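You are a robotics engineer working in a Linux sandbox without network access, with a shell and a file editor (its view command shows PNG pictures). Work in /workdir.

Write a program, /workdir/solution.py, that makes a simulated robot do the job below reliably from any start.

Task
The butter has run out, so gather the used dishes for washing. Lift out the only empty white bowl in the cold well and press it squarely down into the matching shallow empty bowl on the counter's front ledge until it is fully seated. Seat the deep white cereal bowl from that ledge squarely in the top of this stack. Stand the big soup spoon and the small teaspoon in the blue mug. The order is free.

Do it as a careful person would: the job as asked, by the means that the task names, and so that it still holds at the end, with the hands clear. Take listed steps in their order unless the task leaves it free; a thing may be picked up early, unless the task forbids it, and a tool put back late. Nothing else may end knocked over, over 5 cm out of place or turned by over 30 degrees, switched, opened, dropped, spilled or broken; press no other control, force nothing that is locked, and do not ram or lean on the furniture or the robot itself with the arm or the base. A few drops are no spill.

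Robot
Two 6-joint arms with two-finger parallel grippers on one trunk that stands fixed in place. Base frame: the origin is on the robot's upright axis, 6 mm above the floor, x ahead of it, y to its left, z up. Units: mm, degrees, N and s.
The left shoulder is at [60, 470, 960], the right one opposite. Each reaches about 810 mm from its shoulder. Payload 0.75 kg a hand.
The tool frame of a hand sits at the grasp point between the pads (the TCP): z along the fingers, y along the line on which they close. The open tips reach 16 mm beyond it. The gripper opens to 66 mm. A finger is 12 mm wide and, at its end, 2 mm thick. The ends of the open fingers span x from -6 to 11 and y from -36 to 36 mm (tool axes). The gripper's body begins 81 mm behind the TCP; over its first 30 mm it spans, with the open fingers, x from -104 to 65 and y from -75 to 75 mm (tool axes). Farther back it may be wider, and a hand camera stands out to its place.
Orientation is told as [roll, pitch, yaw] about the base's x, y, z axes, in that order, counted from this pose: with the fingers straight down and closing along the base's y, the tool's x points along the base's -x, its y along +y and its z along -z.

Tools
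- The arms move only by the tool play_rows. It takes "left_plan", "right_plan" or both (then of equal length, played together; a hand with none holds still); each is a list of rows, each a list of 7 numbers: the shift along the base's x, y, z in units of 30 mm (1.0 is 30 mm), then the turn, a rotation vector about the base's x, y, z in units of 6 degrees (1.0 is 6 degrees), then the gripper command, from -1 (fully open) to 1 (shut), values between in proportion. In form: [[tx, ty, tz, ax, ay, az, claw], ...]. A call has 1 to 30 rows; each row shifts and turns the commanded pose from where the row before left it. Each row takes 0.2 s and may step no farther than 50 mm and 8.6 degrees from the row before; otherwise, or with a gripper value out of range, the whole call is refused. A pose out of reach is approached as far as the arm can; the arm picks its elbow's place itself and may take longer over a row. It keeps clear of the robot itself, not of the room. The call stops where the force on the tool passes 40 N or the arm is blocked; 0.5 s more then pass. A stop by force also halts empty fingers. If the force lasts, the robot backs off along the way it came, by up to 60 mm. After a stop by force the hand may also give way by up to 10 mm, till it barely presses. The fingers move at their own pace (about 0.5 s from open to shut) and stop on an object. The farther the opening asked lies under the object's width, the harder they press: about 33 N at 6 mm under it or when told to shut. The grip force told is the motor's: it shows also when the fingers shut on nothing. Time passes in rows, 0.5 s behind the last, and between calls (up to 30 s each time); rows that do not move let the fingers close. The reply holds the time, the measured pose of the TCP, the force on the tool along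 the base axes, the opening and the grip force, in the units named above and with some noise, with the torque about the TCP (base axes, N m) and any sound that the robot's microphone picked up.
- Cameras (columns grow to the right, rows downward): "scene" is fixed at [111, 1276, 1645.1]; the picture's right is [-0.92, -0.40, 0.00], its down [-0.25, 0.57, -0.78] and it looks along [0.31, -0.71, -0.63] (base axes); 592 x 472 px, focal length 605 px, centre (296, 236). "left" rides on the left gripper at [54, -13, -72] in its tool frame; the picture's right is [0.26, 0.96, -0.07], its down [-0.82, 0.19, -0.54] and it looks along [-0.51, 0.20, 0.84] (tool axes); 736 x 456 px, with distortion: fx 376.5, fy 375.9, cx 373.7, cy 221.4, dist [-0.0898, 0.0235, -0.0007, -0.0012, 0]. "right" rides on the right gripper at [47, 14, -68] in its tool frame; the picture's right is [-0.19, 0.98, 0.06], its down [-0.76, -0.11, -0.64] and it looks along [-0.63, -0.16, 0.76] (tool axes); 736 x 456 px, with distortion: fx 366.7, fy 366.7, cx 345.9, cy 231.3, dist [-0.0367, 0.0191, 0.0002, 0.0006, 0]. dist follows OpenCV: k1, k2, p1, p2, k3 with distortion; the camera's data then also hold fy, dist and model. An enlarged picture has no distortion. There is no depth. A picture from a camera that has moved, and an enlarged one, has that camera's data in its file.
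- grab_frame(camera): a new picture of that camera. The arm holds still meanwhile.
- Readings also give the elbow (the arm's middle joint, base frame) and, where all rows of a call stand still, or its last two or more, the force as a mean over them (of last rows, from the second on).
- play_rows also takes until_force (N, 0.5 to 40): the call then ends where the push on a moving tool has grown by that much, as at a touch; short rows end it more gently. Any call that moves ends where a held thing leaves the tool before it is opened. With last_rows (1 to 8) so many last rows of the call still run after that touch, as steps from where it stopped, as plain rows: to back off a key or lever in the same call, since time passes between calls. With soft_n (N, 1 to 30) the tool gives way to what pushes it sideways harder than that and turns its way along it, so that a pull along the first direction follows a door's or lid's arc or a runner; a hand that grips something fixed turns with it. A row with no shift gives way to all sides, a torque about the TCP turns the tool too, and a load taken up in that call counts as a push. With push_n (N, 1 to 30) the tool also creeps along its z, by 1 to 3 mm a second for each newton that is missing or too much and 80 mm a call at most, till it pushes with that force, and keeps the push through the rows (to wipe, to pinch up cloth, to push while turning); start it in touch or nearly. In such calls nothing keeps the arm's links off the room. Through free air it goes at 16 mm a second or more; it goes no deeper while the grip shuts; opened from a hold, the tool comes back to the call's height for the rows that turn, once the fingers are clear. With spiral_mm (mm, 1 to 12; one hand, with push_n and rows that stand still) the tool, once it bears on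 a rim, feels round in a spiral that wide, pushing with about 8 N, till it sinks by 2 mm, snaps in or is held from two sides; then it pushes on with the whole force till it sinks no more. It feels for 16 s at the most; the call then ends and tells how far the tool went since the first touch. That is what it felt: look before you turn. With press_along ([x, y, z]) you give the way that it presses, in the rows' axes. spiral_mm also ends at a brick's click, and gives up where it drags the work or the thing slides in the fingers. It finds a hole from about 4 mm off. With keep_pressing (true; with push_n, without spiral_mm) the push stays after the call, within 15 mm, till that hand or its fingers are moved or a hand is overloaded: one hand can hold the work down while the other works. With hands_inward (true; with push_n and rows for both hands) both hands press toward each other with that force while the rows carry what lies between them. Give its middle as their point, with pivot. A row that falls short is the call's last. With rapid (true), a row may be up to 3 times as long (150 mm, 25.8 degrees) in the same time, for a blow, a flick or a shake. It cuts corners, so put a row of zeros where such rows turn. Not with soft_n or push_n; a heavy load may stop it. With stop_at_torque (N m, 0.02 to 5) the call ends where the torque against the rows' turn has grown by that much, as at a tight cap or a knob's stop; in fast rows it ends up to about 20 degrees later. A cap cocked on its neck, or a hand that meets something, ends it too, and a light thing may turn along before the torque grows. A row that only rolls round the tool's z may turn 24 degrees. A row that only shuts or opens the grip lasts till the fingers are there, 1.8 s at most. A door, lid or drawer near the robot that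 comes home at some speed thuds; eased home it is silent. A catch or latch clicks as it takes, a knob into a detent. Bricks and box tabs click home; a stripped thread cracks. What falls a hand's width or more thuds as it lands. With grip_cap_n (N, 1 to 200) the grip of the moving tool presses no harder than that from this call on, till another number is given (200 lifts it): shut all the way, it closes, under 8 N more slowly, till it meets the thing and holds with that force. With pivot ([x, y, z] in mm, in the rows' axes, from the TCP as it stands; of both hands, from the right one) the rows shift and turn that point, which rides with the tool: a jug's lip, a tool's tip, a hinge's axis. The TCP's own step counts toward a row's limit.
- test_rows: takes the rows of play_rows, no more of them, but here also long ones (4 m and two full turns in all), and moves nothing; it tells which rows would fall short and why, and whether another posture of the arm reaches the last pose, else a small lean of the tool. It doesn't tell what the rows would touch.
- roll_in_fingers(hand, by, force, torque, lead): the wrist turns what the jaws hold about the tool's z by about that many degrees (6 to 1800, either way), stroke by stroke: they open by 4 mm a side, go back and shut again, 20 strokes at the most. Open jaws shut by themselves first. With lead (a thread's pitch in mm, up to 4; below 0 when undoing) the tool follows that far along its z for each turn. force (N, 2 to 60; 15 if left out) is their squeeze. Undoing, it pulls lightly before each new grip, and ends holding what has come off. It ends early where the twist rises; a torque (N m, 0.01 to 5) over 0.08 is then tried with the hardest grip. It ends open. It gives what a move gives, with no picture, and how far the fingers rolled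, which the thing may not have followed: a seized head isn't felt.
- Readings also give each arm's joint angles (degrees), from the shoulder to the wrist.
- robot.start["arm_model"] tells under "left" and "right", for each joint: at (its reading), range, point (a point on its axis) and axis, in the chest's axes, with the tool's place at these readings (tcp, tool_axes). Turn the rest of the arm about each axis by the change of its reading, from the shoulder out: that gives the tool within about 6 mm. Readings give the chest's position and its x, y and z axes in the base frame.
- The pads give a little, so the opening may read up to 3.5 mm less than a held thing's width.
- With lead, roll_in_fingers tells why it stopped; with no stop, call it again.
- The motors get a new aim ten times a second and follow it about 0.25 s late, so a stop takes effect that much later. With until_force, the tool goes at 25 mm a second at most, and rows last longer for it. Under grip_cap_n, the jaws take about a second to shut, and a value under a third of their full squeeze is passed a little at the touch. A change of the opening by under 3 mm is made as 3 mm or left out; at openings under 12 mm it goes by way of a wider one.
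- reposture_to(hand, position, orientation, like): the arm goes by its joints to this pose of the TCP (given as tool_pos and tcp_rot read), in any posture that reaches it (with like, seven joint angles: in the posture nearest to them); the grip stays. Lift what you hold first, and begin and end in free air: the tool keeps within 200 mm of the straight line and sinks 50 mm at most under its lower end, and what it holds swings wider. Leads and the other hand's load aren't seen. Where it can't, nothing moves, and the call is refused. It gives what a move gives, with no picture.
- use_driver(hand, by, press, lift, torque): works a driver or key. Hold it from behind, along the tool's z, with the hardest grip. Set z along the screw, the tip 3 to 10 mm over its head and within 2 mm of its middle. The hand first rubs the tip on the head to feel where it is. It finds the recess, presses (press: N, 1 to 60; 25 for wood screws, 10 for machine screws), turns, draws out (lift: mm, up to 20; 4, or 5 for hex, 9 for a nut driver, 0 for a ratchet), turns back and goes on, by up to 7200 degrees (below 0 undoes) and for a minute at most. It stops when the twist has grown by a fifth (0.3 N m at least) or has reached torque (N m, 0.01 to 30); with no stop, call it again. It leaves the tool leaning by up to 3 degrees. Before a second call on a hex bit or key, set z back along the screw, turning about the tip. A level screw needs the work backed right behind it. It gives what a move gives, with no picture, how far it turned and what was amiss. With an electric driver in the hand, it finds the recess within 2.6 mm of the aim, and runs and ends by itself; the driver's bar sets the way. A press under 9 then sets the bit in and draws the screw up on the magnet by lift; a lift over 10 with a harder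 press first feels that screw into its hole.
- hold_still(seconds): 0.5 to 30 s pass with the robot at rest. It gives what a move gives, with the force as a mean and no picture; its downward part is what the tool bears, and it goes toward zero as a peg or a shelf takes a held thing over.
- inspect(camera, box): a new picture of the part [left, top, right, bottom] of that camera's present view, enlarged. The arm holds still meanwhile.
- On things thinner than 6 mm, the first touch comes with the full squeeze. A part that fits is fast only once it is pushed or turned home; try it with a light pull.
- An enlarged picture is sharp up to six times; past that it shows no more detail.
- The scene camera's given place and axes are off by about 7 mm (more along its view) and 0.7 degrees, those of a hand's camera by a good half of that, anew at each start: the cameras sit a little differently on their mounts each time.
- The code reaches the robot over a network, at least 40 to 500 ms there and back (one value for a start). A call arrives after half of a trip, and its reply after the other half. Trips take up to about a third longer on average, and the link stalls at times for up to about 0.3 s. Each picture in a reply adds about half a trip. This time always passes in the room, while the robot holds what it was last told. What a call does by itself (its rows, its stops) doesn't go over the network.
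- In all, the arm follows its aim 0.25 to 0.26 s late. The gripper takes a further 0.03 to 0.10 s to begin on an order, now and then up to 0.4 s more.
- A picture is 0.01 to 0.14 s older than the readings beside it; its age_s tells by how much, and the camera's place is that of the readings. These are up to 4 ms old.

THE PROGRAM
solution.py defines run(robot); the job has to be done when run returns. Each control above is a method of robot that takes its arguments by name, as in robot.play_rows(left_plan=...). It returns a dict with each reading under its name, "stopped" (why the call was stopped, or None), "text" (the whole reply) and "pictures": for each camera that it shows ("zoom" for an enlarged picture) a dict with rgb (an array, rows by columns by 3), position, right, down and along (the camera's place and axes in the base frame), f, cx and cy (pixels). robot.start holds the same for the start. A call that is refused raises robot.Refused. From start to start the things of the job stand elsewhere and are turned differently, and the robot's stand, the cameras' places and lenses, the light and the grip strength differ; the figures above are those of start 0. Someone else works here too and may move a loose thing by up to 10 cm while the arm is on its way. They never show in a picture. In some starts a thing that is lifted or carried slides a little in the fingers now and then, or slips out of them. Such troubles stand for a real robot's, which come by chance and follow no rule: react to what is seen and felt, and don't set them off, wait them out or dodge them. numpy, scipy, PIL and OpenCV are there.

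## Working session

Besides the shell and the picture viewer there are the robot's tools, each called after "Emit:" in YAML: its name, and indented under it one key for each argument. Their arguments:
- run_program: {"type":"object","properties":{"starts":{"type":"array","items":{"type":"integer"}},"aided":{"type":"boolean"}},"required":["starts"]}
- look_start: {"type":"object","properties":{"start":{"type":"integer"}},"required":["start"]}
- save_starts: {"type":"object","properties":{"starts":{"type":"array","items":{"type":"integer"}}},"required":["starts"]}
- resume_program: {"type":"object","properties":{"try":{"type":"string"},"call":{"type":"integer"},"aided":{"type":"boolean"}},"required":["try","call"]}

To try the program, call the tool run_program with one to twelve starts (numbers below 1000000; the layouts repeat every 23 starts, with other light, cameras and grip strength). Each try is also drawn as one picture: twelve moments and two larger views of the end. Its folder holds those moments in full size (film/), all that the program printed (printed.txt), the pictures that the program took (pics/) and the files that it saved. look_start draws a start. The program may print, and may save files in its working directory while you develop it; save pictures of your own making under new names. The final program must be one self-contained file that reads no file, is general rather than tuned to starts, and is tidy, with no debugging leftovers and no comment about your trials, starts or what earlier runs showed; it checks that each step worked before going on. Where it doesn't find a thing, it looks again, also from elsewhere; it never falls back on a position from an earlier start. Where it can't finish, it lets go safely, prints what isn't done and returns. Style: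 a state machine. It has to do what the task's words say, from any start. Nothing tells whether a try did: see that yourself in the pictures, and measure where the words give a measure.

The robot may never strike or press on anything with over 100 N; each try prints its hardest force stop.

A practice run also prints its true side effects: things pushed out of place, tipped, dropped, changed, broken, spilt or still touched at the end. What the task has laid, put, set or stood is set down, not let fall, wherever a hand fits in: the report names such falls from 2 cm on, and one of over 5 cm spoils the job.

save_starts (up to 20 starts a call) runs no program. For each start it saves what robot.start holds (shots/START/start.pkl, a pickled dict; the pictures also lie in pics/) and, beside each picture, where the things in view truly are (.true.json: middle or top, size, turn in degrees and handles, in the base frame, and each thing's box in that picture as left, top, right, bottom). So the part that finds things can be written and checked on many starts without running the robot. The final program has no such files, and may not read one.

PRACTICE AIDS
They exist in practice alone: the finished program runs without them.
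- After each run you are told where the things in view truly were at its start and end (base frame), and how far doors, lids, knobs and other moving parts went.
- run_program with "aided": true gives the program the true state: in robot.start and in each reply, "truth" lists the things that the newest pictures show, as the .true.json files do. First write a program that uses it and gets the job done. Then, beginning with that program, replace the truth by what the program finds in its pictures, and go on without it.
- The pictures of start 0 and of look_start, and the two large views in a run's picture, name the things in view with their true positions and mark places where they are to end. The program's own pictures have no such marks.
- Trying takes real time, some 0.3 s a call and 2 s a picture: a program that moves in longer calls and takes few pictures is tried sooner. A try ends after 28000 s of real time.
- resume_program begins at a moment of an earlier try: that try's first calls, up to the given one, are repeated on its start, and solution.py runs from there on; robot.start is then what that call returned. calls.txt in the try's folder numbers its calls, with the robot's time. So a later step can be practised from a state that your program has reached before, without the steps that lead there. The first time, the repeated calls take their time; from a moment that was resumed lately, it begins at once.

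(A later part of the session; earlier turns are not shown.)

View /tmp/m.png

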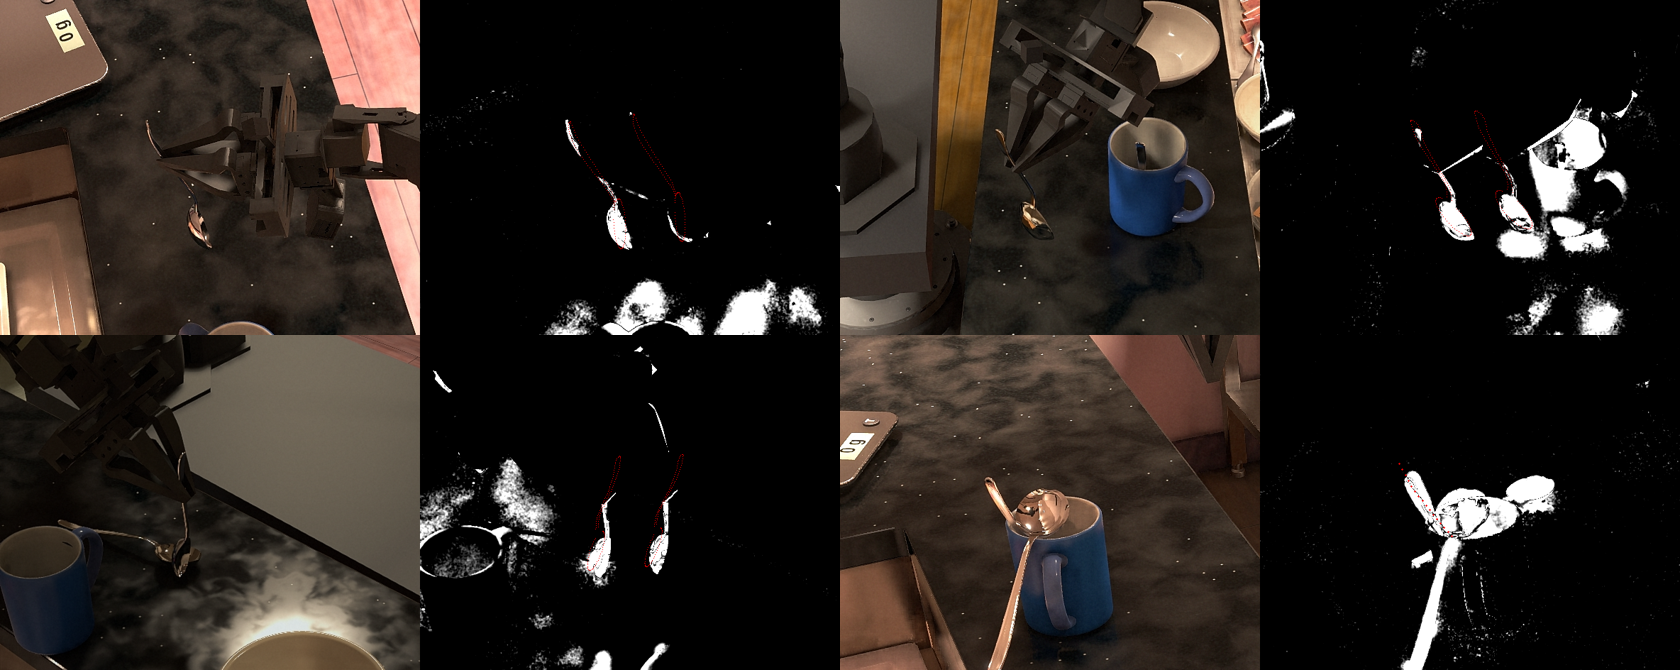

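```bash
cd /workdir; md5sum solution.py solution_067.py; ls; wc -l src/*.py; diff -r src src_067 | head -400
```

```text
02c7435590bb0353a821583927682043  solution.py
02c7435590bb0353a821583927682043  solution_067.py
__pycache__
build.sh
dev
pics
runs
shots
solution.py
solution_025.py
solution_042.py
solution_049.py
solution_067.py
src
src_012
src_015
src_016
src_019
src_022
src_024
src_032
src_035
src_042
src_049
src_067
src_hop
start0
view
   172 src/a_geometry.py
   145 src/b_pictures.py
   184 src/c_vessels.py
   147 src/d_spoons.py
   203 src/e_world.py
   290 src/f_arm.py
   491 src/g_room.py
   223 src/h_plans.py
   406 src/i_job.py
   168 src/z_dev.py
  2429 total
diff -r src/e_world.py src_067/e_world.py
190,194d189
<     def to_middle(self, point):
<         """The shift that brings a point over the middle third of the ledge."""
<         depth = -self.beyond_edge(point)
<         return self.inward * (depth - np.clip(depth, self.LEDGE_DEPTH / 3, self.LEDGE_DEPTH * 2 / 3))
< 
diff -r src/f_arm.py src_067/f_arm.py
87,92d86
<     def cover(self, picture, margin):
<         """Marks what the arm hides in a picture as not seen."""
<         picture.hide_balls(self.body(self.pose) + [0, 0, 0, margin])
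<         for finger in self.pose.apply(finger_sections(self.gap, 4)):
<             picture.hide(np.vstack(finger))
< 
diff -r src/g_room.py src_067/g_room.py
95c95,97
<                 arm.cover(picture, 5)
---
>                 picture.hide_balls(arm.body(arm.pose) + [0, 0, 0, 5])
>                 for finger in arm.pose.apply(finger_sections(arm.gap, 4)):
>                     picture.hide(np.vstack(finger))
105,109d106
<     def clear_zoom(self, point, half):
<         """The same with no arm and no arm's shadow near."""
<         self.park(*self.arms.values())
<         return self.zoom(point, half)
< 
258c255,256
<         lost, before, on_top = self.on_counter(lost), bowl.pose, []
---
>         lost = self.on_counter(lost)
>         self.park(*self.arms.values())
261c259,260
<         views = itertools.chain(((self.clear_zoom(place, 240), place) for place in places), self.sweep(places))
---
>         views = itertools.chain(((self.zoom(place, 240), place) for place in places), self.sweep(places))
>         outside, on_top = [], []
264d262
<             outside = []
273,278c271,273
<                 if self.pin_down(bowl, *top_rated(outside)):
<                     return True
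<                 bowl.put(before, before.p[2] - self.survey.counter, 20)
<                 bowl.known = False
<         picture, fit = top_rated(on_top) or (None, None)
<         if not fit or fit.pose.tilt < 13 or self.stack is self.base:
---
>                 break
>         picture, fit = top_rated(outside or on_top) or (None, None)
>         if not (outside or (fit and fit.pose.tilt > 13 and self.stack is not self.base)):
284,287c279
<         """Looks at a fallen bowl from two more sides, since one picture may leave open which way it leans.
< 
<         Returns whether more than one of the pictures shows it.
<         """
---
>         """Looks at a fallen bowl from two more sides, since one picture may leave open which way it leans."""
299c291,293
<         return any([self.observe(other, [bowl], 30) for other in pictures if other is not picture])
---
>         for other in pictures:
>             if other is not picture:
>                 self.observe(other, [bowl], 30)
307,314d300
<     def scene_view(self, arm):
<         """What the scene camera can see past the dishes and the arm other than this one."""
<         view = self.scene.without([dish.hull + UP * 10 for dish in self.on_ledge])
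<         for other in self.arms.values():
<             if other is not arm:
<                 other.cover(view, 15)
<         return view
< 
466c452,454
<         return self.clear_zoom(self.mug.rim + UP * 10, 140)
---
>         """The mug and what stands in it, with no arm and no arm's shadow near."""
>         self.park(*self.arms.values())
>         return self.zoom(self.mug.rim + UP * 10, 140)
473d460
<         ways = AROUND[AROUND @ spoon.pose.R[:, 2] < 0.5] if spoon.in_mug else AROUND
475c462,463
<                  for way in ways for slid in range(-10, 31, 5) for gap in (-8, -2)]
---
>                  for way in heading(bearing(-spoon.pose.R[:, 2]) + np.arange(-120, 121, 3.0))
>                  for slid in range(-10, 31, 5) for gap in (-8, -2)]
477,478c465
<         if pose:
<             spoon.pose, spoon.in_mug = pose, True
---
>         spoon.pose = pose or spoon.pose
diff -r src/h_plans.py src_067/h_plans.py
105,109c105,106
<     """The pose in which to stand a held spoon, and its gap to the rim.
< 
<     It is near the rim and away from the other spoon, or else as much more upright as the arm's reach calls for.
<     """
<     for aside, gap in ((8, 6), (6, 2), (0, 0), (8, 14), (8, 22), (6, 30), (4, 40), (0, 50)):
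---
>     """The pose in which to stand a held spoon: as clear of the rim and of the other spoon as the arm can reach."""
>     for aside, gap in ((8, 6), (6, 2), (0, 0)):
113c110
<             return place, gap
---
>             return place
117,123d113
< def over_ledge(room, arm, tool):
<     """The tool's pose, shifted where there is room so that its load hangs over neither the food nor the floor."""
<     shift, obstacles = room.counter.to_middle(tool.apply(arm.load.mean(0))), room.obstacles(arm.side)
<     poses = (tool.shifted(share * shift) for share in (1, 0.7, 0.4))
<     return next((pose for pose in poses if arm.slack(pose) > 5 and arm.clearance([pose], obstacles)[0] > 20), tool)
< 
< 
125,146c115,125
<     """Two poses side by side in which the scene camera sees a spoon that hangs as it does with this one.
< 
<     They are as low, as near the ledge's middle and as little out of the way as there is room for.
<     """
<     counter, obstacles, view = room.counter, room.obstacles(arm.side), room.scene_view(arm)
<     tip = min(tool.apply(arm.load), key=lambda point: point[2])
<     middle = room.on_counter(tip) - counter.inward * (counter.beyond_edge(tip) + counter.LEDGE_DEPTH / 2)
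<     ends, rated = np.array([arm.pose.p, tip]), []
<     turned = {yaw: swung(tool, tip, UP * yaw) for yaw in range(-90, 91, 15)}
<     for along, inward, height in itertools.product(range(-300, 301, 30), (0, -35, 35), (55, 115, 175)):
<         spot = middle + counter.along * along + counter.inward * inward + UP * height
<         sight = unit(level(spot - view.pose.p))
<         cost = norm(level(ends - spot)).sum() / 2000 + abs(inward) / 700 + height / 300
<         rated += [(min(abs(pose.R[:, 1] @ sight), 0.85) - abs(yaw) / 400 - cost, pose.shifted(spot - tip), sight)
<                   for yaw, pose in turned.items()]
<     for _, pose, sight in sorted(rated, key=lambda entry: -entry[0]):
<         poses = [pose.shifted(np.cross(UP, sight) * by) for by in (-28, 28)]
<         if (all(view.sees(each.apply(arm.load)).all() for each in poses) and arm.slack(*poses) > 12
<                 and np.abs(arm.joints_at(pose) - arm.joints_at(tool)).max() < 100
<                 and arm.clearance(poses, obstacles).min() > 48):
<             return poses
<     return [arm.raised(tool, OVER_MUG + 60)] * 2
---
>     """Two poses near this one in which the scene camera sees a hanging spoon from beside the hand."""
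>     sight, inward = unit(level(tool.p - room.scene.pose.p)), -heading(arm.bearing_to(tool.p))
>     across, obstacles, rated = unit(inward - sight * (inward @ sight)), room.obstacles(arm.side), [(-1, [tool, tool])]
>     for yaw, back in itertools.product(range(-90, 91, 10), (0, 50, 100)):
>         pose = swung(tool, tool.p, UP * yaw).shifted(inward * back)
>         poses = [pose.shifted(55 * across), pose]
>         slack = arm.slack(*poses)
>         if slack > 5 and arm.clearance(poses, obstacles).min() > 20:
>             side_on = min(abs(pose.R[:, 1] @ sight), 0.85)
>             rated.append((side_on - abs(yaw) / 300 - back / 1000 + min(slack, 20) / 150, poses))
>     return top_rated(rated)
diff -r src/i_job.py src_067/i_job.py
6c6
<     MOST_SETBACKS = 12
---
>     MOST_SETBACKS = 8
19c19
<         self.item = self.arm = self.grasp = self.held = self.place = self.rim_gap = self.home = self.missing_at = None
---
>         self.item = self.arm = self.grasp = self.held = self.place = self.home = self.missing_at = None
258c258
<         """Looks where a spoon lies, and chooses the arm and the grasp. One that was lost may be in the mug."""
---
>         """Looks where a spoon lies, and chooses the arm and the grasp."""
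261,262c261,263
<         if near is not None and norm(level(near - room.mug.rim)) < MUG_BORE and room.sight_in_mug(spoon):
<             return self.done
---
>         if near is not None and norm(level(near - room.mug.rim)) < MUG_BORE:
>             self.place = standing_poses(spoon.shape, room.mug, ways=[unit(level(self.arm.pose.p - near))])[0]
>             return self.count_in_mug
264,265d264
<             if near is not None and room.sight_in_mug(spoon):
<                 return self.done
303c302
<         """Turns a spoon head down over the ledge, and looks how it hangs in the fingers."""
---
>         """Turns a spoon head down near the mug, and looks how it hangs in the fingers."""
305,308c304,305
<         inside = over_ledge(room, arm, arm.pose)
<         if norm(inside.p - arm.pose.p) > 20:
<             arm.travel(inside, 20)
<         poses = showing_poses(room, arm, pose_in_mug(room, arm, shape, held)[0].times(held.inverse()))
---
>         tool = pose_in_mug(room, arm, shape, held).times(held.inverse())
>         poses = showing_poses(room, arm, arm.raised(tool, OVER_MUG + 60))
323c320
<             self.place, self.rim_gap = pose_in_mug(room, arm, spoon.shape, self.held)
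---
>             self.place = pose_in_mug(room, arm, spoon.shape, self.held)
348c345
<             self.place = standing_poses(spoon.shape, room.mug, 8 * free + step * onward, self.rim_gap, [-ahead])[0]
---
>             self.place = standing_poses(spoon.shape, room.mug, 8 * free + step * onward, ways=[-ahead])[0]
357c354,358
<         spoon.pose, spoon.in_mug, self.todo[spoon] = self.place, True, self.check_spoon
---
>         return self.count_in_mug
> 
>     def count_in_mug(self):
>         self.item.pose, self.item.in_mug = self.place, True
>         self.todo[self.item] = self.check_spoon
diff -r src/z_dev.py src_067/z_dev.py
141c141
< SKIP_BOWLS=True
---
> SKIP_BOWLS=False
153,168d152
< import os
< _rng=np.random.default_rng(int.from_bytes(os.urandom(4),'little'))
< DROPS={'teaspoon':(14,32),'soup spoon':(14,32),'butter bowl':(6,40),'cereal bowl':(4,24)}
< DROPS={k:int(_rng.integers(*v)) for k,v in DROPS.items()}
< _send2=Arm.send
< def send2(self,steps,**o):
<     n=getattr(Dev.job.item,'name','')
<     if len(self.load) and n in DROPS and not o and np.abs(steps).max()>0:
<         if DROPS[n]<=len(steps):
<             k=DROPS.pop(n); r=_send2(self,steps[:k])
<             log('  INJECTED DROP',n,'in',Dev.state,'at',self.pose.apply(self.load.mean(0)),'low',round(self.lowest-Dev.job.room.survey.counter))
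<             self.opening=self.gap+22; _send2(self,[np.zeros(6)]*2); self.opening=0
<             return _send2(self,[np.zeros(6)]*4+list(steps[k:]))
<         DROPS[n]-=len(steps)
<     return _send2(self,steps,**o)
< Arm.send=send2
```

```bash
cd /workdir; cat src/h_plans.py src/i_job.py
```

```text
# ------------------------------------------------------------------ choosing grasps

RIM_GAP, HANDLE_GAP = 40.0, 34.0
HANDLE_SHARE = 0.29  # where a spoon is pinched, as a share of its length from the handle's end
MUG_DEPTH, MUG_BORE = 88.0, 35.0
OVER_MUG = MUG_DEPTH + 22

# `pose` is the tool's; `held` is the thing's pose in the tool frame once the fingers have squared it up.
Grasp = namedtuple("Grasp", "score clearance pose held")


def rim_pinch(dish, flip, azimuth, steeper, pitch, skew):
    """The tool's pose to pinch a bowl's wall, and how it then holds the bowl.

    The pads are `steeper` than the wall and `skew` to the rim, and the fingers are pitched in their plane.
    """
    out, around = heading(azimuth), heading(azimuth + 90)
    wall = turn(around * dish.shape.slant)
    closing = flip * wall @ out
    fingers = turn(closing * pitch) @ wall @ -UP
    square = np.column_stack([np.cross(closing, fingers), closing, fingers])
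    R = turn(wall @ UP * skew) @ turn(-around * steeper) @ square
    lip = out * (dish.shape.radius - 2)
    past = dish.shape.bite / np.cos(np.radians(pitch)) ** 0.5 - TIP
    return dish.pose.times(Pose(lip + R[:, 2] * past, R)), Pose(lip + fingers * past, square).inverse()


def bowl_grasp(arm, dish):
    """The best way for this arm to pinch a bowl: clear of things, and as square to the wall as can be."""
    obstacles = arm.obstacles(arm.side)

    def rated(flip, angles):
        pose, held = rim_pinch(dish, flip, *angles)
        slack = arm.slack(pose)
        if slack < 0.5:
            return Grasp(-1000 - arm.distance_to(pose.apply([0, 0, -200])), -1000, pose, held)
        clearance = arm.clearance([pose, arm.raised(pose, 50)], obstacles, RIM_GAP, [dish.name, "food"]).min()
        score = 30 * np.tanh(clearance / 16) + min(clearance, 0) + min(slack, 12) / 4
        return Grasp(score - np.abs(angles) @ [0, 0.25, 0.1, 0.2], clearance, pose, held)

    seeds = [(flip, np.array(angles, float)) for flip, *angles in itertools.product(
        (1, -1), range(0, 360, 15), (0, 25, 45), range(-45, 46, 15), (0,))]
    seeds.sort(key=lambda seed: -rated(*seed).score)
    chance, results = np.random.default_rng(0), []
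    for flip, angles in seeds[:8]:
        best = rated(flip, angles)
        for spread in np.geomspace(9, 1, 220):
            tried = np.clip(angles + chance.normal(0, spread, 4), [-720, -10, -50, -25], [720, 45, 50, 25])
            grasp = rated(flip, tried)
            if grasp.score > best.score:
                best, angles = grasp, tried
        results.append(best)
    return max(results, key=lambda grasp: grasp.score)


def handiest(room, arm, held, places, dish, above, least=3.0):
    """Of these poses for a held thing in a dish, the best to come down to from `above` higher, with its score.

    It is the better, the less the arm hides the dish from the scene camera.
    """
    obstacles, sight, best = room.obstacles(arm.side), {"sight": room.sight_line(dish.rim)}, (-np.inf, None)
    touching = [dish.name, "counter", *(spoon.name for spoon in room.spoons if spoon.in_mug and dish is room.mug)]
    for place in places:
        pose = place.times(held.inverse())
        way = [pose.shifted(UP * by) for by in (0, above / 2, above)]
        slack = arm.slack(*way)
        clearance = arm.clearance(way, obstacles, 20, touching).min() if slack > least else 0
        if clearance > 4:
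            score = (min(clearance, 30) + min(slack, 25) - np.abs(arm.joints_at(pose) - arm.told_joints).max() / 15
                     + min(arm.clearance(way[1:], sight, 20, sight).min() - 45, 0) / 4)
            best = max(best, (score, place), key=lambda entry: entry[0])
    return best


def placing_pose(room, arm, held, places, dish, above):
    place = handiest(room, arm, held, places, dish, above)[1]
    if not place:
        raise Setback(f"the {arm.side} arm has no room at the {dish.name}")
    return place


def all_round(point):
    return [Pose(point, turn([0, 0, yaw])) for yaw in range(0, 360, 10)]


def handle_pinch(shape, flip, pitch, roll, share):
    """The tool's pose in a lying spoon's frame: tips on the counter, fingers pitched towards the head."""
    fingers, closing = turn([roll, 0, 0]) @ turn([0, -pitch, 0]) @ -UP, turn([roll, 0, 0]) @ [0, flip, 0]
    R = np.column_stack([np.cross(closing, fingers), closing, fingers])
    heel = [FINGER[0, 2] if flip * pitch > 0 else FINGER[0, 1], 0, TIP]
    return Pose(np.array([(share - 0.5) * shape.length, 0, 0]) - R @ heel, R)


def standing_poses(shape, mug, aside=ZERO, gap=6.0, ways=AROUND[::4]):
    """Poses of a spoon on the mug's floor, `aside` from its middle, with its back `gap` from the rim."""
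    poses = []
    for way in ways:
        lean = np.degrees(np.arctan2(MUG_BORE - gap - aside @ way - shape.tip[2], MUG_DEPTH))
        R = turn([0, 0, bearing(-way)]) @ turn([0, 90 - lean, 0])
        poses.append(Pose(mug.rim - UP * MUG_DEPTH + aside - R @ shape.tip, R))
    return poses


def pose_in_mug(room, arm, shape, held):
    """The pose in which to stand a held spoon, and its gap to the rim.

    It is near the rim and away from the other spoon, or else as much more upright as the arm's reach calls for.
    """
    for aside, gap in ((8, 6), (6, 2), (0, 0), (8, 14), (8, 22), (6, 30), (4, 40), (0, 50)):
        places = standing_poses(shape, room.mug, aside * room.free_side_of_mug(), gap)
        place = handiest(room, arm, held, places, room.mug, OVER_MUG)[1]
        if place:
            return place, gap
    raise Setback(f"the {arm.side} arm has no room at the mug")


def over_ledge(room, arm, tool):
    """The tool's pose, shifted where there is room so that its load hangs over neither the food nor the floor."""
    shift, obstacles = room.counter.to_middle(tool.apply(arm.load.mean(0))), room.obstacles(arm.side)
    poses = (tool.shifted(share * shift) for share in (1, 0.7, 0.4))
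    return next((pose for pose in poses if arm.slack(pose) > 5 and arm.clearance([pose], obstacles)[0] > 20), tool)


def showing_poses(room, arm, tool):
    """Two poses side by side in which the scene camera sees a spoon that hangs as it does with this one.

    They are as low, as near the ledge's middle and as little out of the way as there is room for.
    """
    counter, obstacles, view = room.counter, room.obstacles(arm.side), room.scene_view(arm)
    tip = min(tool.apply(arm.load), key=lambda point: point[2])
    middle = room.on_counter(tip) - counter.inward * (counter.beyond_edge(tip) + counter.LEDGE_DEPTH / 2)
    ends, rated = np.array([arm.pose.p, tip]), []
    turned = {yaw: swung(tool, tip, UP * yaw) for yaw in range(-90, 91, 15)}
    for along, inward, height in itertools.product(range(-300, 301, 30), (0, -35, 35), (55, 115, 175)):
        spot = middle + counter.along * along + counter.inward * inward + UP * height
        sight = unit(level(spot - view.pose.p))
        cost = norm(level(ends - spot)).sum() / 2000 + abs(inward) / 700 + height / 300
        rated += [(min(abs(pose.R[:, 1] @ sight), 0.85) - abs(yaw) / 400 - cost, pose.shifted(spot - tip), sight)
                  for yaw, pose in turned.items()]
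    for _, pose, sight in sorted(rated, key=lambda entry: -entry[0]):
        poses = [pose.shifted(np.cross(UP, sight) * by) for by in (-28, 28)]
        if (all(view.sees(each.apply(arm.load)).all() for each in poses) and arm.slack(*poses) > 12
                and np.abs(arm.joints_at(pose) - arm.joints_at(tool)).max() < 100
                and arm.clearance(poses, obstacles).min() > 48):
            return poses
    return [arm.raised(tool, OVER_MUG + 60)] * 2


def clear_of_rim(tool, mug):
    """The tool's pose, raised if its fingers would come down on the mug's rim."""
    points = tool.apply(finger_sections(20, 60).reshape(-1, 3)) - mug.rim
    over_wall = np.abs(norm(level(points)) - (MUG.radius + MUG_BORE) / 2) < 6
    return tool.shifted(UP * np.max(3 - points[over_wall, 2], initial=0))


def standing_pinches(room, arm, shape):
    """The pinches with which an arm can stand a spoon in the mug, each with its merit."""
    pinches = []
    for flip, pitch in itertools.product((1, -1), (34, 28, 20, 10, 1)):
        pinch = handle_pinch(shape, flip, pitch, 0, HANDLE_SHARE - 0.04 * (pitch < 15))
        score, place = handiest(room, arm, pinch.inverse(), standing_poses(shape, room.mug), room.mug, OVER_MUG, 13)
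        if place:
            pinches.append((pinch, score / 2 - abs(pitch - 26) / 3))
    return pinches


def shifting_pinches(shape):
    """The pinches that are good enough to lay a spoon elsewhere, each with its merit."""
    return [(handle_pinch(shape, flip, pitch, roll, share), -abs(roll) / 2 - abs(pitch) / 8 - 20 * abs(share - 0.45))
            for flip, pitch, roll, share in itertools.product(
                (1, -1), range(-39, 42, 10), (0, -10, 10, -20, 20, -32, 32), (0.55, 0.42, 0.3, 0.12))
            if HANDLE_GAP / 2 * np.sin(np.radians(abs(roll))) < shape.handle_point(share * shape.length)[2] - 1]


def spoon_grasp(arm, pose, pinches, obstacles, least):
    """The best of these pinches for a spoon lying in this pose that keeps `least` from things, or None."""
    grasps = []
    for pinch, merit in pinches:
        tool = pose.times(pinch)
        slack = arm.slack(tool)
        if slack > 4:
            clearance = arm.clearance([tool, arm.raised(tool, 45)], obstacles, HANDLE_GAP, ["counter"]).min()
            if clearance > least:
                score = merit + 25 * np.tanh(clearance / 15) + min(slack, 12)
                grasps.append(Grasp(score, clearance, tool, pinch.inverse()))
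    return max(grasps, key=lambda grasp: grasp.score, default=None)


def free_spots(room, spoon):
    """Yields poses in which a spoon would lie clear of all else on the ledge, the nearest first."""
    things = [thing for name, thing in room.things().items() if name != spoon.name]
    spots = [Pose(point, turn([0, 0, yaw]) @ spoon.pose.R) for yaw in range(-150, 181, 30)
             for point in plane_grid(room.on_counter(room.mug.rim), 320, 40).reshape(-1, 3)]
    for spot in sorted(spots, key=lambda s: norm(s.p - spoon.pose.p) + angle_between(s.R[:, 0], spoon.pose.R[:, 0])):
        outline = spot.apply(spoon.shape.outline[::4])
        depth = -room.counter.beyond_edge(outline)
        if (30 < depth.min() and depth.max() < room.counter.LEDGE_DEPTH - 30
                and all(thing.distance(outline).min() > 30 for thing in things)):
            yield spot


def spoon_plan(room, spoon, present=None):
    """Which arm takes a spoon and how, and where it lays it if it can't go to the mug at once."""
    arms = list(room.arms.values())
    obstacles = {name: thing for name, thing in room.obstacles().items() if name != spoon.name}
    pinches = {arm: standing_pinches(room, arm, spoon.shape) for arm in arms}

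    def ranked(grasps):
        return sorted(((arm, grasp) for arm, grasp in zip(arms, grasps) if grasp),
                      key=lambda pair: -pair[1].score - 12 * (pair[0] in room.calibrated) - 60 * (pair[0] is present))

    for arm, grasp in ranked(spoon_grasp(arm, spoon.pose, pinches[arm], obstacles, 12) for arm in arms):
        return arm, grasp, None
    rough = shifting_pinches(spoon.shape)
    for arm, grasp in ranked(spoon_grasp(arm, spoon.pose, rough, obstacles, 2) for arm in arms):
        for spot in free_spots(room, spoon):
            if (spoon_grasp(arm, spot, [(grasp.held.inverse(), 0)], obstacles, 15)
                    and any(all(spoon_grasp(taker, spot.shifted(off), pinches[taker], obstacles, 15)
                                for off in 15 * AROUND[::30]) for taker in {arm, *room.calibrated})):
                return arm, grasp, spot
    raise Setback(f"the {spoon.name} can't be taken where it lies")


# ------------------------------------------------------------------ the job

class Job:
    """The state machine. Each state is a method that returns the next one."""

    MOST_SETBACKS = 12
    MOST_STIRS = 2  # since each one shifts the stack a little
    SEATED = 1.0  # the most that a seated bowl may be felt to stand over its seat
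    LEVEL = 2.0  # a tilt that isn't worth correcting
    SQUARE = 3.5  # the most that a seated bowl may tilt

    def __init__(self, robot):
        self.room = room = Room(robot)
        self.troubles = (Setback, robot.Refused)
        self.todo = {room: self.look_round, room.butter: self.feel_base, room.cereal: self.find_bowl,
                     **{spoon: self.find_spoon for spoon in room.spoons}}
        self.setbacks = dict.fromkeys(self.todo, 0)
        self.doubted, self.fallbacks, self.jolted, self.stirs = [], [], False, 0
        self.item = self.arm = self.grasp = self.held = self.place = self.rim_gap = self.home = self.missing_at = None
        self.on_base = None  # the arm as it stood with its fingers on the floor of the lowest bowl

    def run(self):
        state = self.choose
        while state:
            try:
                state = state()
            except self.troubles as trouble:
                print(f"Setback: {trouble}")
                state, self.missing_at = self.recover, getattr(trouble, "place", None)

    def choose(self):
        """Goes on with the first thing that is left to do and not given up."""
        room = self.room
        for item, state in self.todo.items():
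            waits = room in self.todo or (item is room.cereal and room.stack is room.base)
            if self.setbacks[item] < self.MOST_SETBACKS and (item is room or not waits):
                self.item, self.missing_at = item, self.missing_at if item is self.item else None
                return state
        return self.finish

    def done(self):
        del self.todo[self.item]
        return self.choose

    def doubt(self, place):
        """Turns back for a fresh look at the thing in work, unless one has already shown it in this place."""
        if all(norm(place - other) > 8 for other in self.doubted):
            self.doubted.append(place)
            raise Setback(f"the {self.item.name} is not seen where it was")

    def pick_up(self, points, heights, carry):
        """Shuts the fingers on the thing that these points lie on, lifts it and goes on to `carry`."""
        self.arm.grip(0)
        self.arm.load = self.held.apply(points)
        self.fallbacks = [carry, carry, self.put_back, self.put_down, self.finish]
        self.arm.lift(heights)
        return carry

    def look_round(self):
        self.room.map_out()
        return self.done

    def feel_base(self):
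        """Feels for the floor of the empty bowl on the ledge, from which the others' seats are reckoned."""
        room = self.room
        self.arm = arm = room.use(room.nearest_arm(room.butter.rim, room.base.rim))
        room.top_of_stack(arm)
        with self.pressing():
            self.on_base = copy.copy(arm)
        if abs(self.on_base.lowest - room.survey.counter - SHALLOW.floor) > 9:
            raise Setback(f"the {room.base.name}'s floor is not felt")
< truncated lines 295-324 >
...   """Pinches the wall of a bowl, if a last look shows it still in its place."""
        room, arm, bowl, grasp = self.room, self.arm, self.item, self.grasp
        arm.opening = RIM_GAP
        arm.travel(arm.raised(grasp.pose, 150), 20)
        if not arm.lower(grasp.pose, (110, 75, 45)):
            raise Setback(f"the way down to the {bowl.name} is blocked")
        if not (room.stands_still(bowl, room.zoom(bowl.rim, 130)) or room.stands_still(bowl, room.shoot(arm.side))):
            self.doubt(bowl.rim)
        arm.lower(grasp.pose, (20, 6, 0))
        arm.ease_down(grasp.pose.p[2] + 3)
        if arm.pose.p[2] > grasp.pose.p[2] + 8:
            raise Setback(f"the fingers don't get over the {bowl.name}'s rim")
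        self.held = grasp.held.shifted(arm.pose.local(grasp.pose.p) * [1, 0, 1])
        bowl.known, self.home = False, self.home if bowl.fallen else bowl.rim
        return self.pick_up(bowl.shape.skin, (25, 60, 120, 190) if bowl.height < 0 else (25, 50),
                            self.clear_stack if room.covers_stack(bowl) else self.carry_bowl)

    def clear_stack(self):
        """Takes a bowl that has lain across the stack back to its place on the ledge."""
        place = placing_pose(self.room, self.arm, self.held, all_round(self.home), self.room.stack, 45)
        self.grasp = self.grasp._replace(pose=place.times(self.held.inverse()))
        return self.put_back

    def carry_bowl(self):
        """Brings a bowl over the stack, and looks how it hangs and where the stack is."""
        room, arm, bowl = self.room, self.arm, self.item
        for _ in range(4):
            seat = room.stack.rim + UP * bowl.shape.nesting
            self.place = placing_pose(room, arm, self.held, all_round(seat), room.stack, 80)
            tool = self.place.times(self.held.inverse())
            if not self.wedged:
                arm.travel(arm.raised(tool, 110), 35)
            if self.wedged:
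                return self.regrip_bowl
            arm.lower(tool, (80, 62))
            held, seen = room.held_bowl(arm, bowl.shape, self.held)
            if held:
                self.held, arm.load = held, held.apply(bowl.shape.skin)
            if not seen:
                room.find_again(room.stack, arm)
            if norm(level(room.stack.rim - seat)) < 15:
                return self.nest_bowl
        raise Setback(f"the {room.stack.name} doesn't stand still")

    @property
    def wedged(self):
        """Whether a bowl has swung down in the fingers, so that its wall holds them far apart."""
        return self.arm.gap > self.item.shape.bite / 2

    def regrip_bowl(self):
        """Squeezes a bowl that has swung down. If that doesn't right it, it goes back to be taken anew."""
        arm = self.arm
        arm.grip(0)
        if not self.wedged:
            return self.carry_bowl
        arm.load = arm.pose.local(arm.pose.times(self.held).apply(self.item.shape.skin) - UP * 40)
        return self.put_back

    def nest_bowl(self):
        """Lowers a bowl into the stack, as level as the arm can hold it, and lets go."""
        room, arm, bowl = self.room, self.arm, self.item
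        seat = room.stack.rim + UP * bowl.shape.nesting
        hanging = Pose(seat, arm.pose.R @ self.held.R)
        places = (hanging.towards(Pose(seat, self.place.R), share) for share in (1, 0.7, 0.4))
        place = next((p for p in places if handiest(room, arm, self.held, [p], room.stack, 20, 0)[1]), hanging)
        tool = place.times(self.held.inverse()).shifted(UP * max(16 - bowl.shape.nesting, 1))
        above = arm.pose.apply(self.held.p)[2] - seat[2]
        if not arm.lower(tool, [height for height in (45, 30, 18) if height < above] + [10]):
            raise Setback(f"the {bowl.name} doesn't go into the stack")
        arm.lower(tool, (4, 0))
        arm.let_go(10, 50)
        arm.lift((50,))
        return self.count_in_stack

    def count_in_stack(self):
        self.room.add_to_stack(self.item)
        self.todo[self.item] = self.square_bowl
        return self.square_bowl

    def square_bowl(self):
        """Eases down the high side of a bowl that sits askew."""
        room, bowl = self.room, self.item
        for share in (1, 0.7, 0.7):
            pose = room.top_of_stack(self.arm)
            if pose.tilt < self.LEVEL:
                break
            high = unit(np.cross(np.cross(pose.R[:, 2], UP), pose.R[:, 2])) * (bowl.shape.radius - 2)
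            self.push_rim(pose.p, high, share * high[2])
        return self.rock_bowl if self.jolted else self.press_bowl

    def rock_bowl(self):
        """Rocks a bowl that has fallen into the stack, which settles the one that it has hit."""
        self.jolted = False
        for way in heading(np.array([0, 180, 90, 270])):
            self.push_rim(self.item.rim, way * (self.item.shape.radius - 2), 2)
        return self.square_bowl

    def push_rim(self, middle, spoke, by):
        with self.fingers_over(middle + spoke, bearing(spoke) + np.array([0, 180])) as tool:
            self.arm.ease_down(tool.p[2] - by)

    def press_bowl(self):
        """Presses a bowl down, then checks that it is in its seat and level."""
        room, bowl = self.room, self.item
        with self.pressing():
            short = self.short_of_seat
        if abs(short) > 5.5:
            raise Setback(f"the {bowl.name} is not felt at the depth of its seat")
        if bowl is room.butter and short > self.SEATED:
            print(f"The {bowl.name} binds {short:.1f} mm short of its seat.")
            if self.stirs < self.MOST_STIRS:
                return self.stir_bowl
        if room.top_of_stack(self.arm).tilt > self.SQUARE:
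            raise Setback(f"the {bowl.name} sits askew")
        return self.done

    def stir_bowl(self):
        """Works a bowl in that binds on the wall of the matching one, by stirring on the near side of its floor."""
        arm = self.arm
        self.stirs += 1
        with self.pressing(-24 * heading(arm.bearing_to(self.item.rim))):
            for sense in (1, -1, 1, -1):
                arm.stir(8, sense)
                if self.short_of_seat < self.SEATED:
                    break
        return self.square_bowl

    @property
    def short_of_seat(self):
        """How far the fingertips are over the level that the top bowl's floor has when all are fully seated."""
        return self.arm.lowest - self.on_base.lowest - (self.room.stack.shape.floor - SHALLOW.floor)

    @contextlib.contextmanager
    def pressing(self, aside=ZERO):
        """Has the shut fingers press on the floor of the stack's top bowl."""
        stack = self.room.stack
        with self.fingers_over(stack.rim - UP * stack.shape.depth + aside, range(0, 360, 10)):
            self.arm.press(18, 3)
            yield

    @contextlib.contextmanager
    def fingers_over(self, point, yaws):
        """Holds the shut fingers just over a point of the stack; gives the tool's pose with them on it."""
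        room, arm = self.room, self.arm
        tips = Pose(np.array([2.5, 0, TIP]), FINGERS_DOWN)
        lean = arm.within_reach(Pose(point + UP * 110, turn([0, 0, arm.bearing_to(point)]) @ FINGERS_DOWN)).R
        lean = turn(1.3 * swing_between(-UP, lean[:, 2]))
        places = [Pose(point, lean @ turn([0, 0, yaw])) for yaw in yaws]
        tool = placing_pose(room, arm, tips, places, room.stack, 60).times(tips.inverse())
        clear = max(room.stack.rim[2] - point[2], 0) + 45
        arm.opening = 0
        arm.travel(arm.raised(tool, clear), 20)
        arm.lower(tool, (25, 12))
        yield tool
        arm.lift((30, clear))

    def find_spoon(self):
        """Looks where a spoon lies, and chooses the arm and the grasp. One that was lost may be in the mug."""
        room, spoon, near = self.room, self.item, self.missing_at
        spoon.backdrop = spoon.backdrop or room.mug_picture()
        if near is not None and norm(level(near - room.mug.rim)) < MUG_BORE and room.sight_in_mug(spoon):
            return self.done
        if not spoon.pose and not room.seek_spoons(spoon, near):
            if near is not None and room.sight_in_mug(spoon):
                return self.done
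            if not spoon.hunches:
                raise Setback(f"the {spoon.name} is not found")
            spoon.pose = top_rated(spoon.hunches)
        arm = room.nearest_arm(spoon.pose.p)
        with contextlib.suppress(Setback):
            arm = spoon_plan(room, spoon)[0]
        self.arm = room.use(arm)
        room.locate_spoon(spoon, arm)
        taker, self.grasp, self.place = spoon_plan(room, spoon, arm)
        if taker is not arm:
            raise Setback(f"the {spoon.name} lies better for the other arm")
        return self.take_spoon

    def take_spoon(self):
        """Pinches the handle of a spoon, if a last look shows it still in its place."""
        room, arm, spoon, self.held = self.room, self.arm, self.item, self.grasp.held
        arm.opening = HANDLE_GAP
        arm.travel(arm.raised(self.grasp.pose, 110), 20)
        if not arm.lower(self.grasp.pose, (75, 45)):
            raise Setback(f"the way down to the {spoon.name} is blocked")
        if not room.sight_handle(spoon, room.shoot(arm.side)):
            self.doubt(spoon.pose.p)
        arm.lower(spoon.pose.times(self.held.inverse()), (25, 12, 6))
        arm.press(3, 1.6)
        spoon.pose = None
        return self.pick_up(spoon.shape.outline[::3], (20, 45), self.shift_spoon if self.place else self.view_spoon)

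    def shift_spoon(self):
        """Lays a spoon where an arm can pinch it the right way for the mug."""
        arm, tool = self.arm, self.place.times(self.held.inverse())
        arm.travel(arm.raised(tool, 45), 20)
        arm.set_down(tool)
        self.item.pose, self.missing_at = self.place, None
        self.setbacks[self.item] += 0.5
        return self.choose

    def view_spoon(self):
        """Turns a spoon head down over the ledge, and looks how it hangs in the fingers."""
        room, arm, shape, held = self.room, self.arm, self.item.shape, self.grasp.held
        inside = over_ledge(room, arm, arm.pose)
        if norm(inside.p - arm.pose.p) > 20:
            arm.travel(inside, 20)
        poses = showing_poses(room, arm, pose_in_mug(room, arm, shape, held)[0].times(held.inverse()))
        pictures, tools = [], []
        for pose in poses:
            arm.travel(pose, 20)
            pictures.append(room.zoom((poses[0].p + poses[1].p) / 2 - UP * 25, 150))
            tools.append(arm.pose)
        self.held = hanging_spoon(pictures, tools, shape, held) or held
        arm.load = self.held.apply(shape.outline[::3])
        return self.carry_spoon

    def carry_spoon(self):
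        """Brings a spoon over the mug, and looks where the mug is."""
        room, arm, spoon, mug = self.room, self.arm, self.item, self.room.mug
        for _ in range(4):
            rim = mug.rim
            self.place, self.rim_gap = pose_in_mug(room, arm, spoon.shape, self.held)
            tool = self.place.times(self.held.inverse())
            if clear_of_rim(tool, mug).p[2] > tool.p[2] + 20:
                raise Setback(f"the {spoon.name} is held too near its head to reach the mug's floor")
            arm.travel(arm.raised(tool, OVER_MUG + 60), 20)
            arm.lower(tool, (OVER_MUG + 25, OVER_MUG + 5))
            if not room.observe(room.zoom(rim + UP * 30, 170), [mug]):
                room.find_again(mug, arm)
            self.place = self.place.shifted(mug.rim - rim)
            if norm(mug.rim - rim) < 10:
                return self.stand_spoon
        raise Setback("the mug doesn't stand still")

    def stand_spoon(self):
        """Lowers a spoon into the mug, working it past one that is already there."""
        room, arm, spoon = self.room, self.arm, self.item
        if not arm.lower(self.place.times(self.held.inverse()), (MUG_DEPTH + 8, 78, 60)):
            raise Setback(f"the {spoon.name} doesn't go into the mug")
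        rim = room.mug.rim
        room.observe(room.zoom(rim, 170), [room.mug])
        if norm(room.mug.rim - rim) > 15:
            raise Setback("the mug has been moved")
        free, ahead = room.free_side_of_mug(), unit(level(self.place.R[:, 2]))
        onward = ahead if free @ ahead > -0.3 else -0.7 * ahead
        for step, near_enough in ((0, 12), (7, 16), (14, 25), (-14, 25), (14, 42)):
            self.place = standing_poses(spoon.shape, room.mug, 8 * free + step * onward, self.rim_gap, [-ahead])[0]
            tool = clear_of_rim(self.place.times(self.held.inverse()), room.mug)
            arm.lower(tool, (40, 24, 11, 4, 0))
            if arm.pose.p[2] - tool.p[2] < near_enough:
                break
        else:
            raise Setback(f"the {spoon.name} doesn't get down to the mug's floor")
        arm.let_go(16, 60, 20)
        arm.lift((50,))
        spoon.pose, spoon.in_mug, self.todo[spoon] = self.place, True, self.check_spoon
        return self.check_spoon

    def check_spoon(self):
        """Makes sure that a spoon stands in the mug: it is seen there, or else nowhere on the ledge."""
        room, spoon = self.room, self.item
        if room.sight_in_mug(spoon):
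            return self.done
        room.locate(room.mug, room.use(self.arm))
        lying = Spoon(spoon.name, spoon.shape)
        if room.seek_spoons(lying, room.mug.rim):
            spoon.pose, spoon.in_mug, self.todo[spoon] = lying.pose, False, self.find_spoon
            raise Setback(f"the {spoon.name} has missed the mug")
        print(f"The {spoon.name} is not clearly seen in the mug, but lies nowhere else.")
        return self.done

    def recover(self):
        """Gets the hand clear. If it still holds something, it tries twice more and then puts it back."""
        self.setbacks[self.item] += 1
        arm = self.arm
        if arm and len(arm.load):
            self.missing_at = arm.pose.apply(self.held.p)
        with contextlib.suppress(*self.troubles):
            while arm and arm.lowest < self.room.survey.counter + 105 and arm.lift((50,)) > 10:
                pass
        return self.fallbacks.pop(0) if arm and len(arm.load) else self.choose

    def put_back(self):
        arm, tool = self.arm, self.grasp.pose
        arm.travel(arm.raised(tool, 45 if tool.p[2] > self.room.survey.counter else 190), 20)
        arm.set_down(tool)
        self.missing_at = tool.p
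        return self.recover

    def put_down(self):
        arm = self.arm
        arm.set_down(arm.pose.shifted(UP * (self.room.survey.counter - arm.lowest)))
        return self.recover

    def finish(self):
        for arm in self.room.arms.values():
            with contextlib.suppress(*self.troubles):
                self.room.park(arm)
        left = [item.name for item in self.todo if item is not self.room]
        print("Not done: " + ", ".join(left) if left else "All done.")


def run(robot):
    """Does the job, and prints whether all of it is done."""
    Job(robot).run()
```

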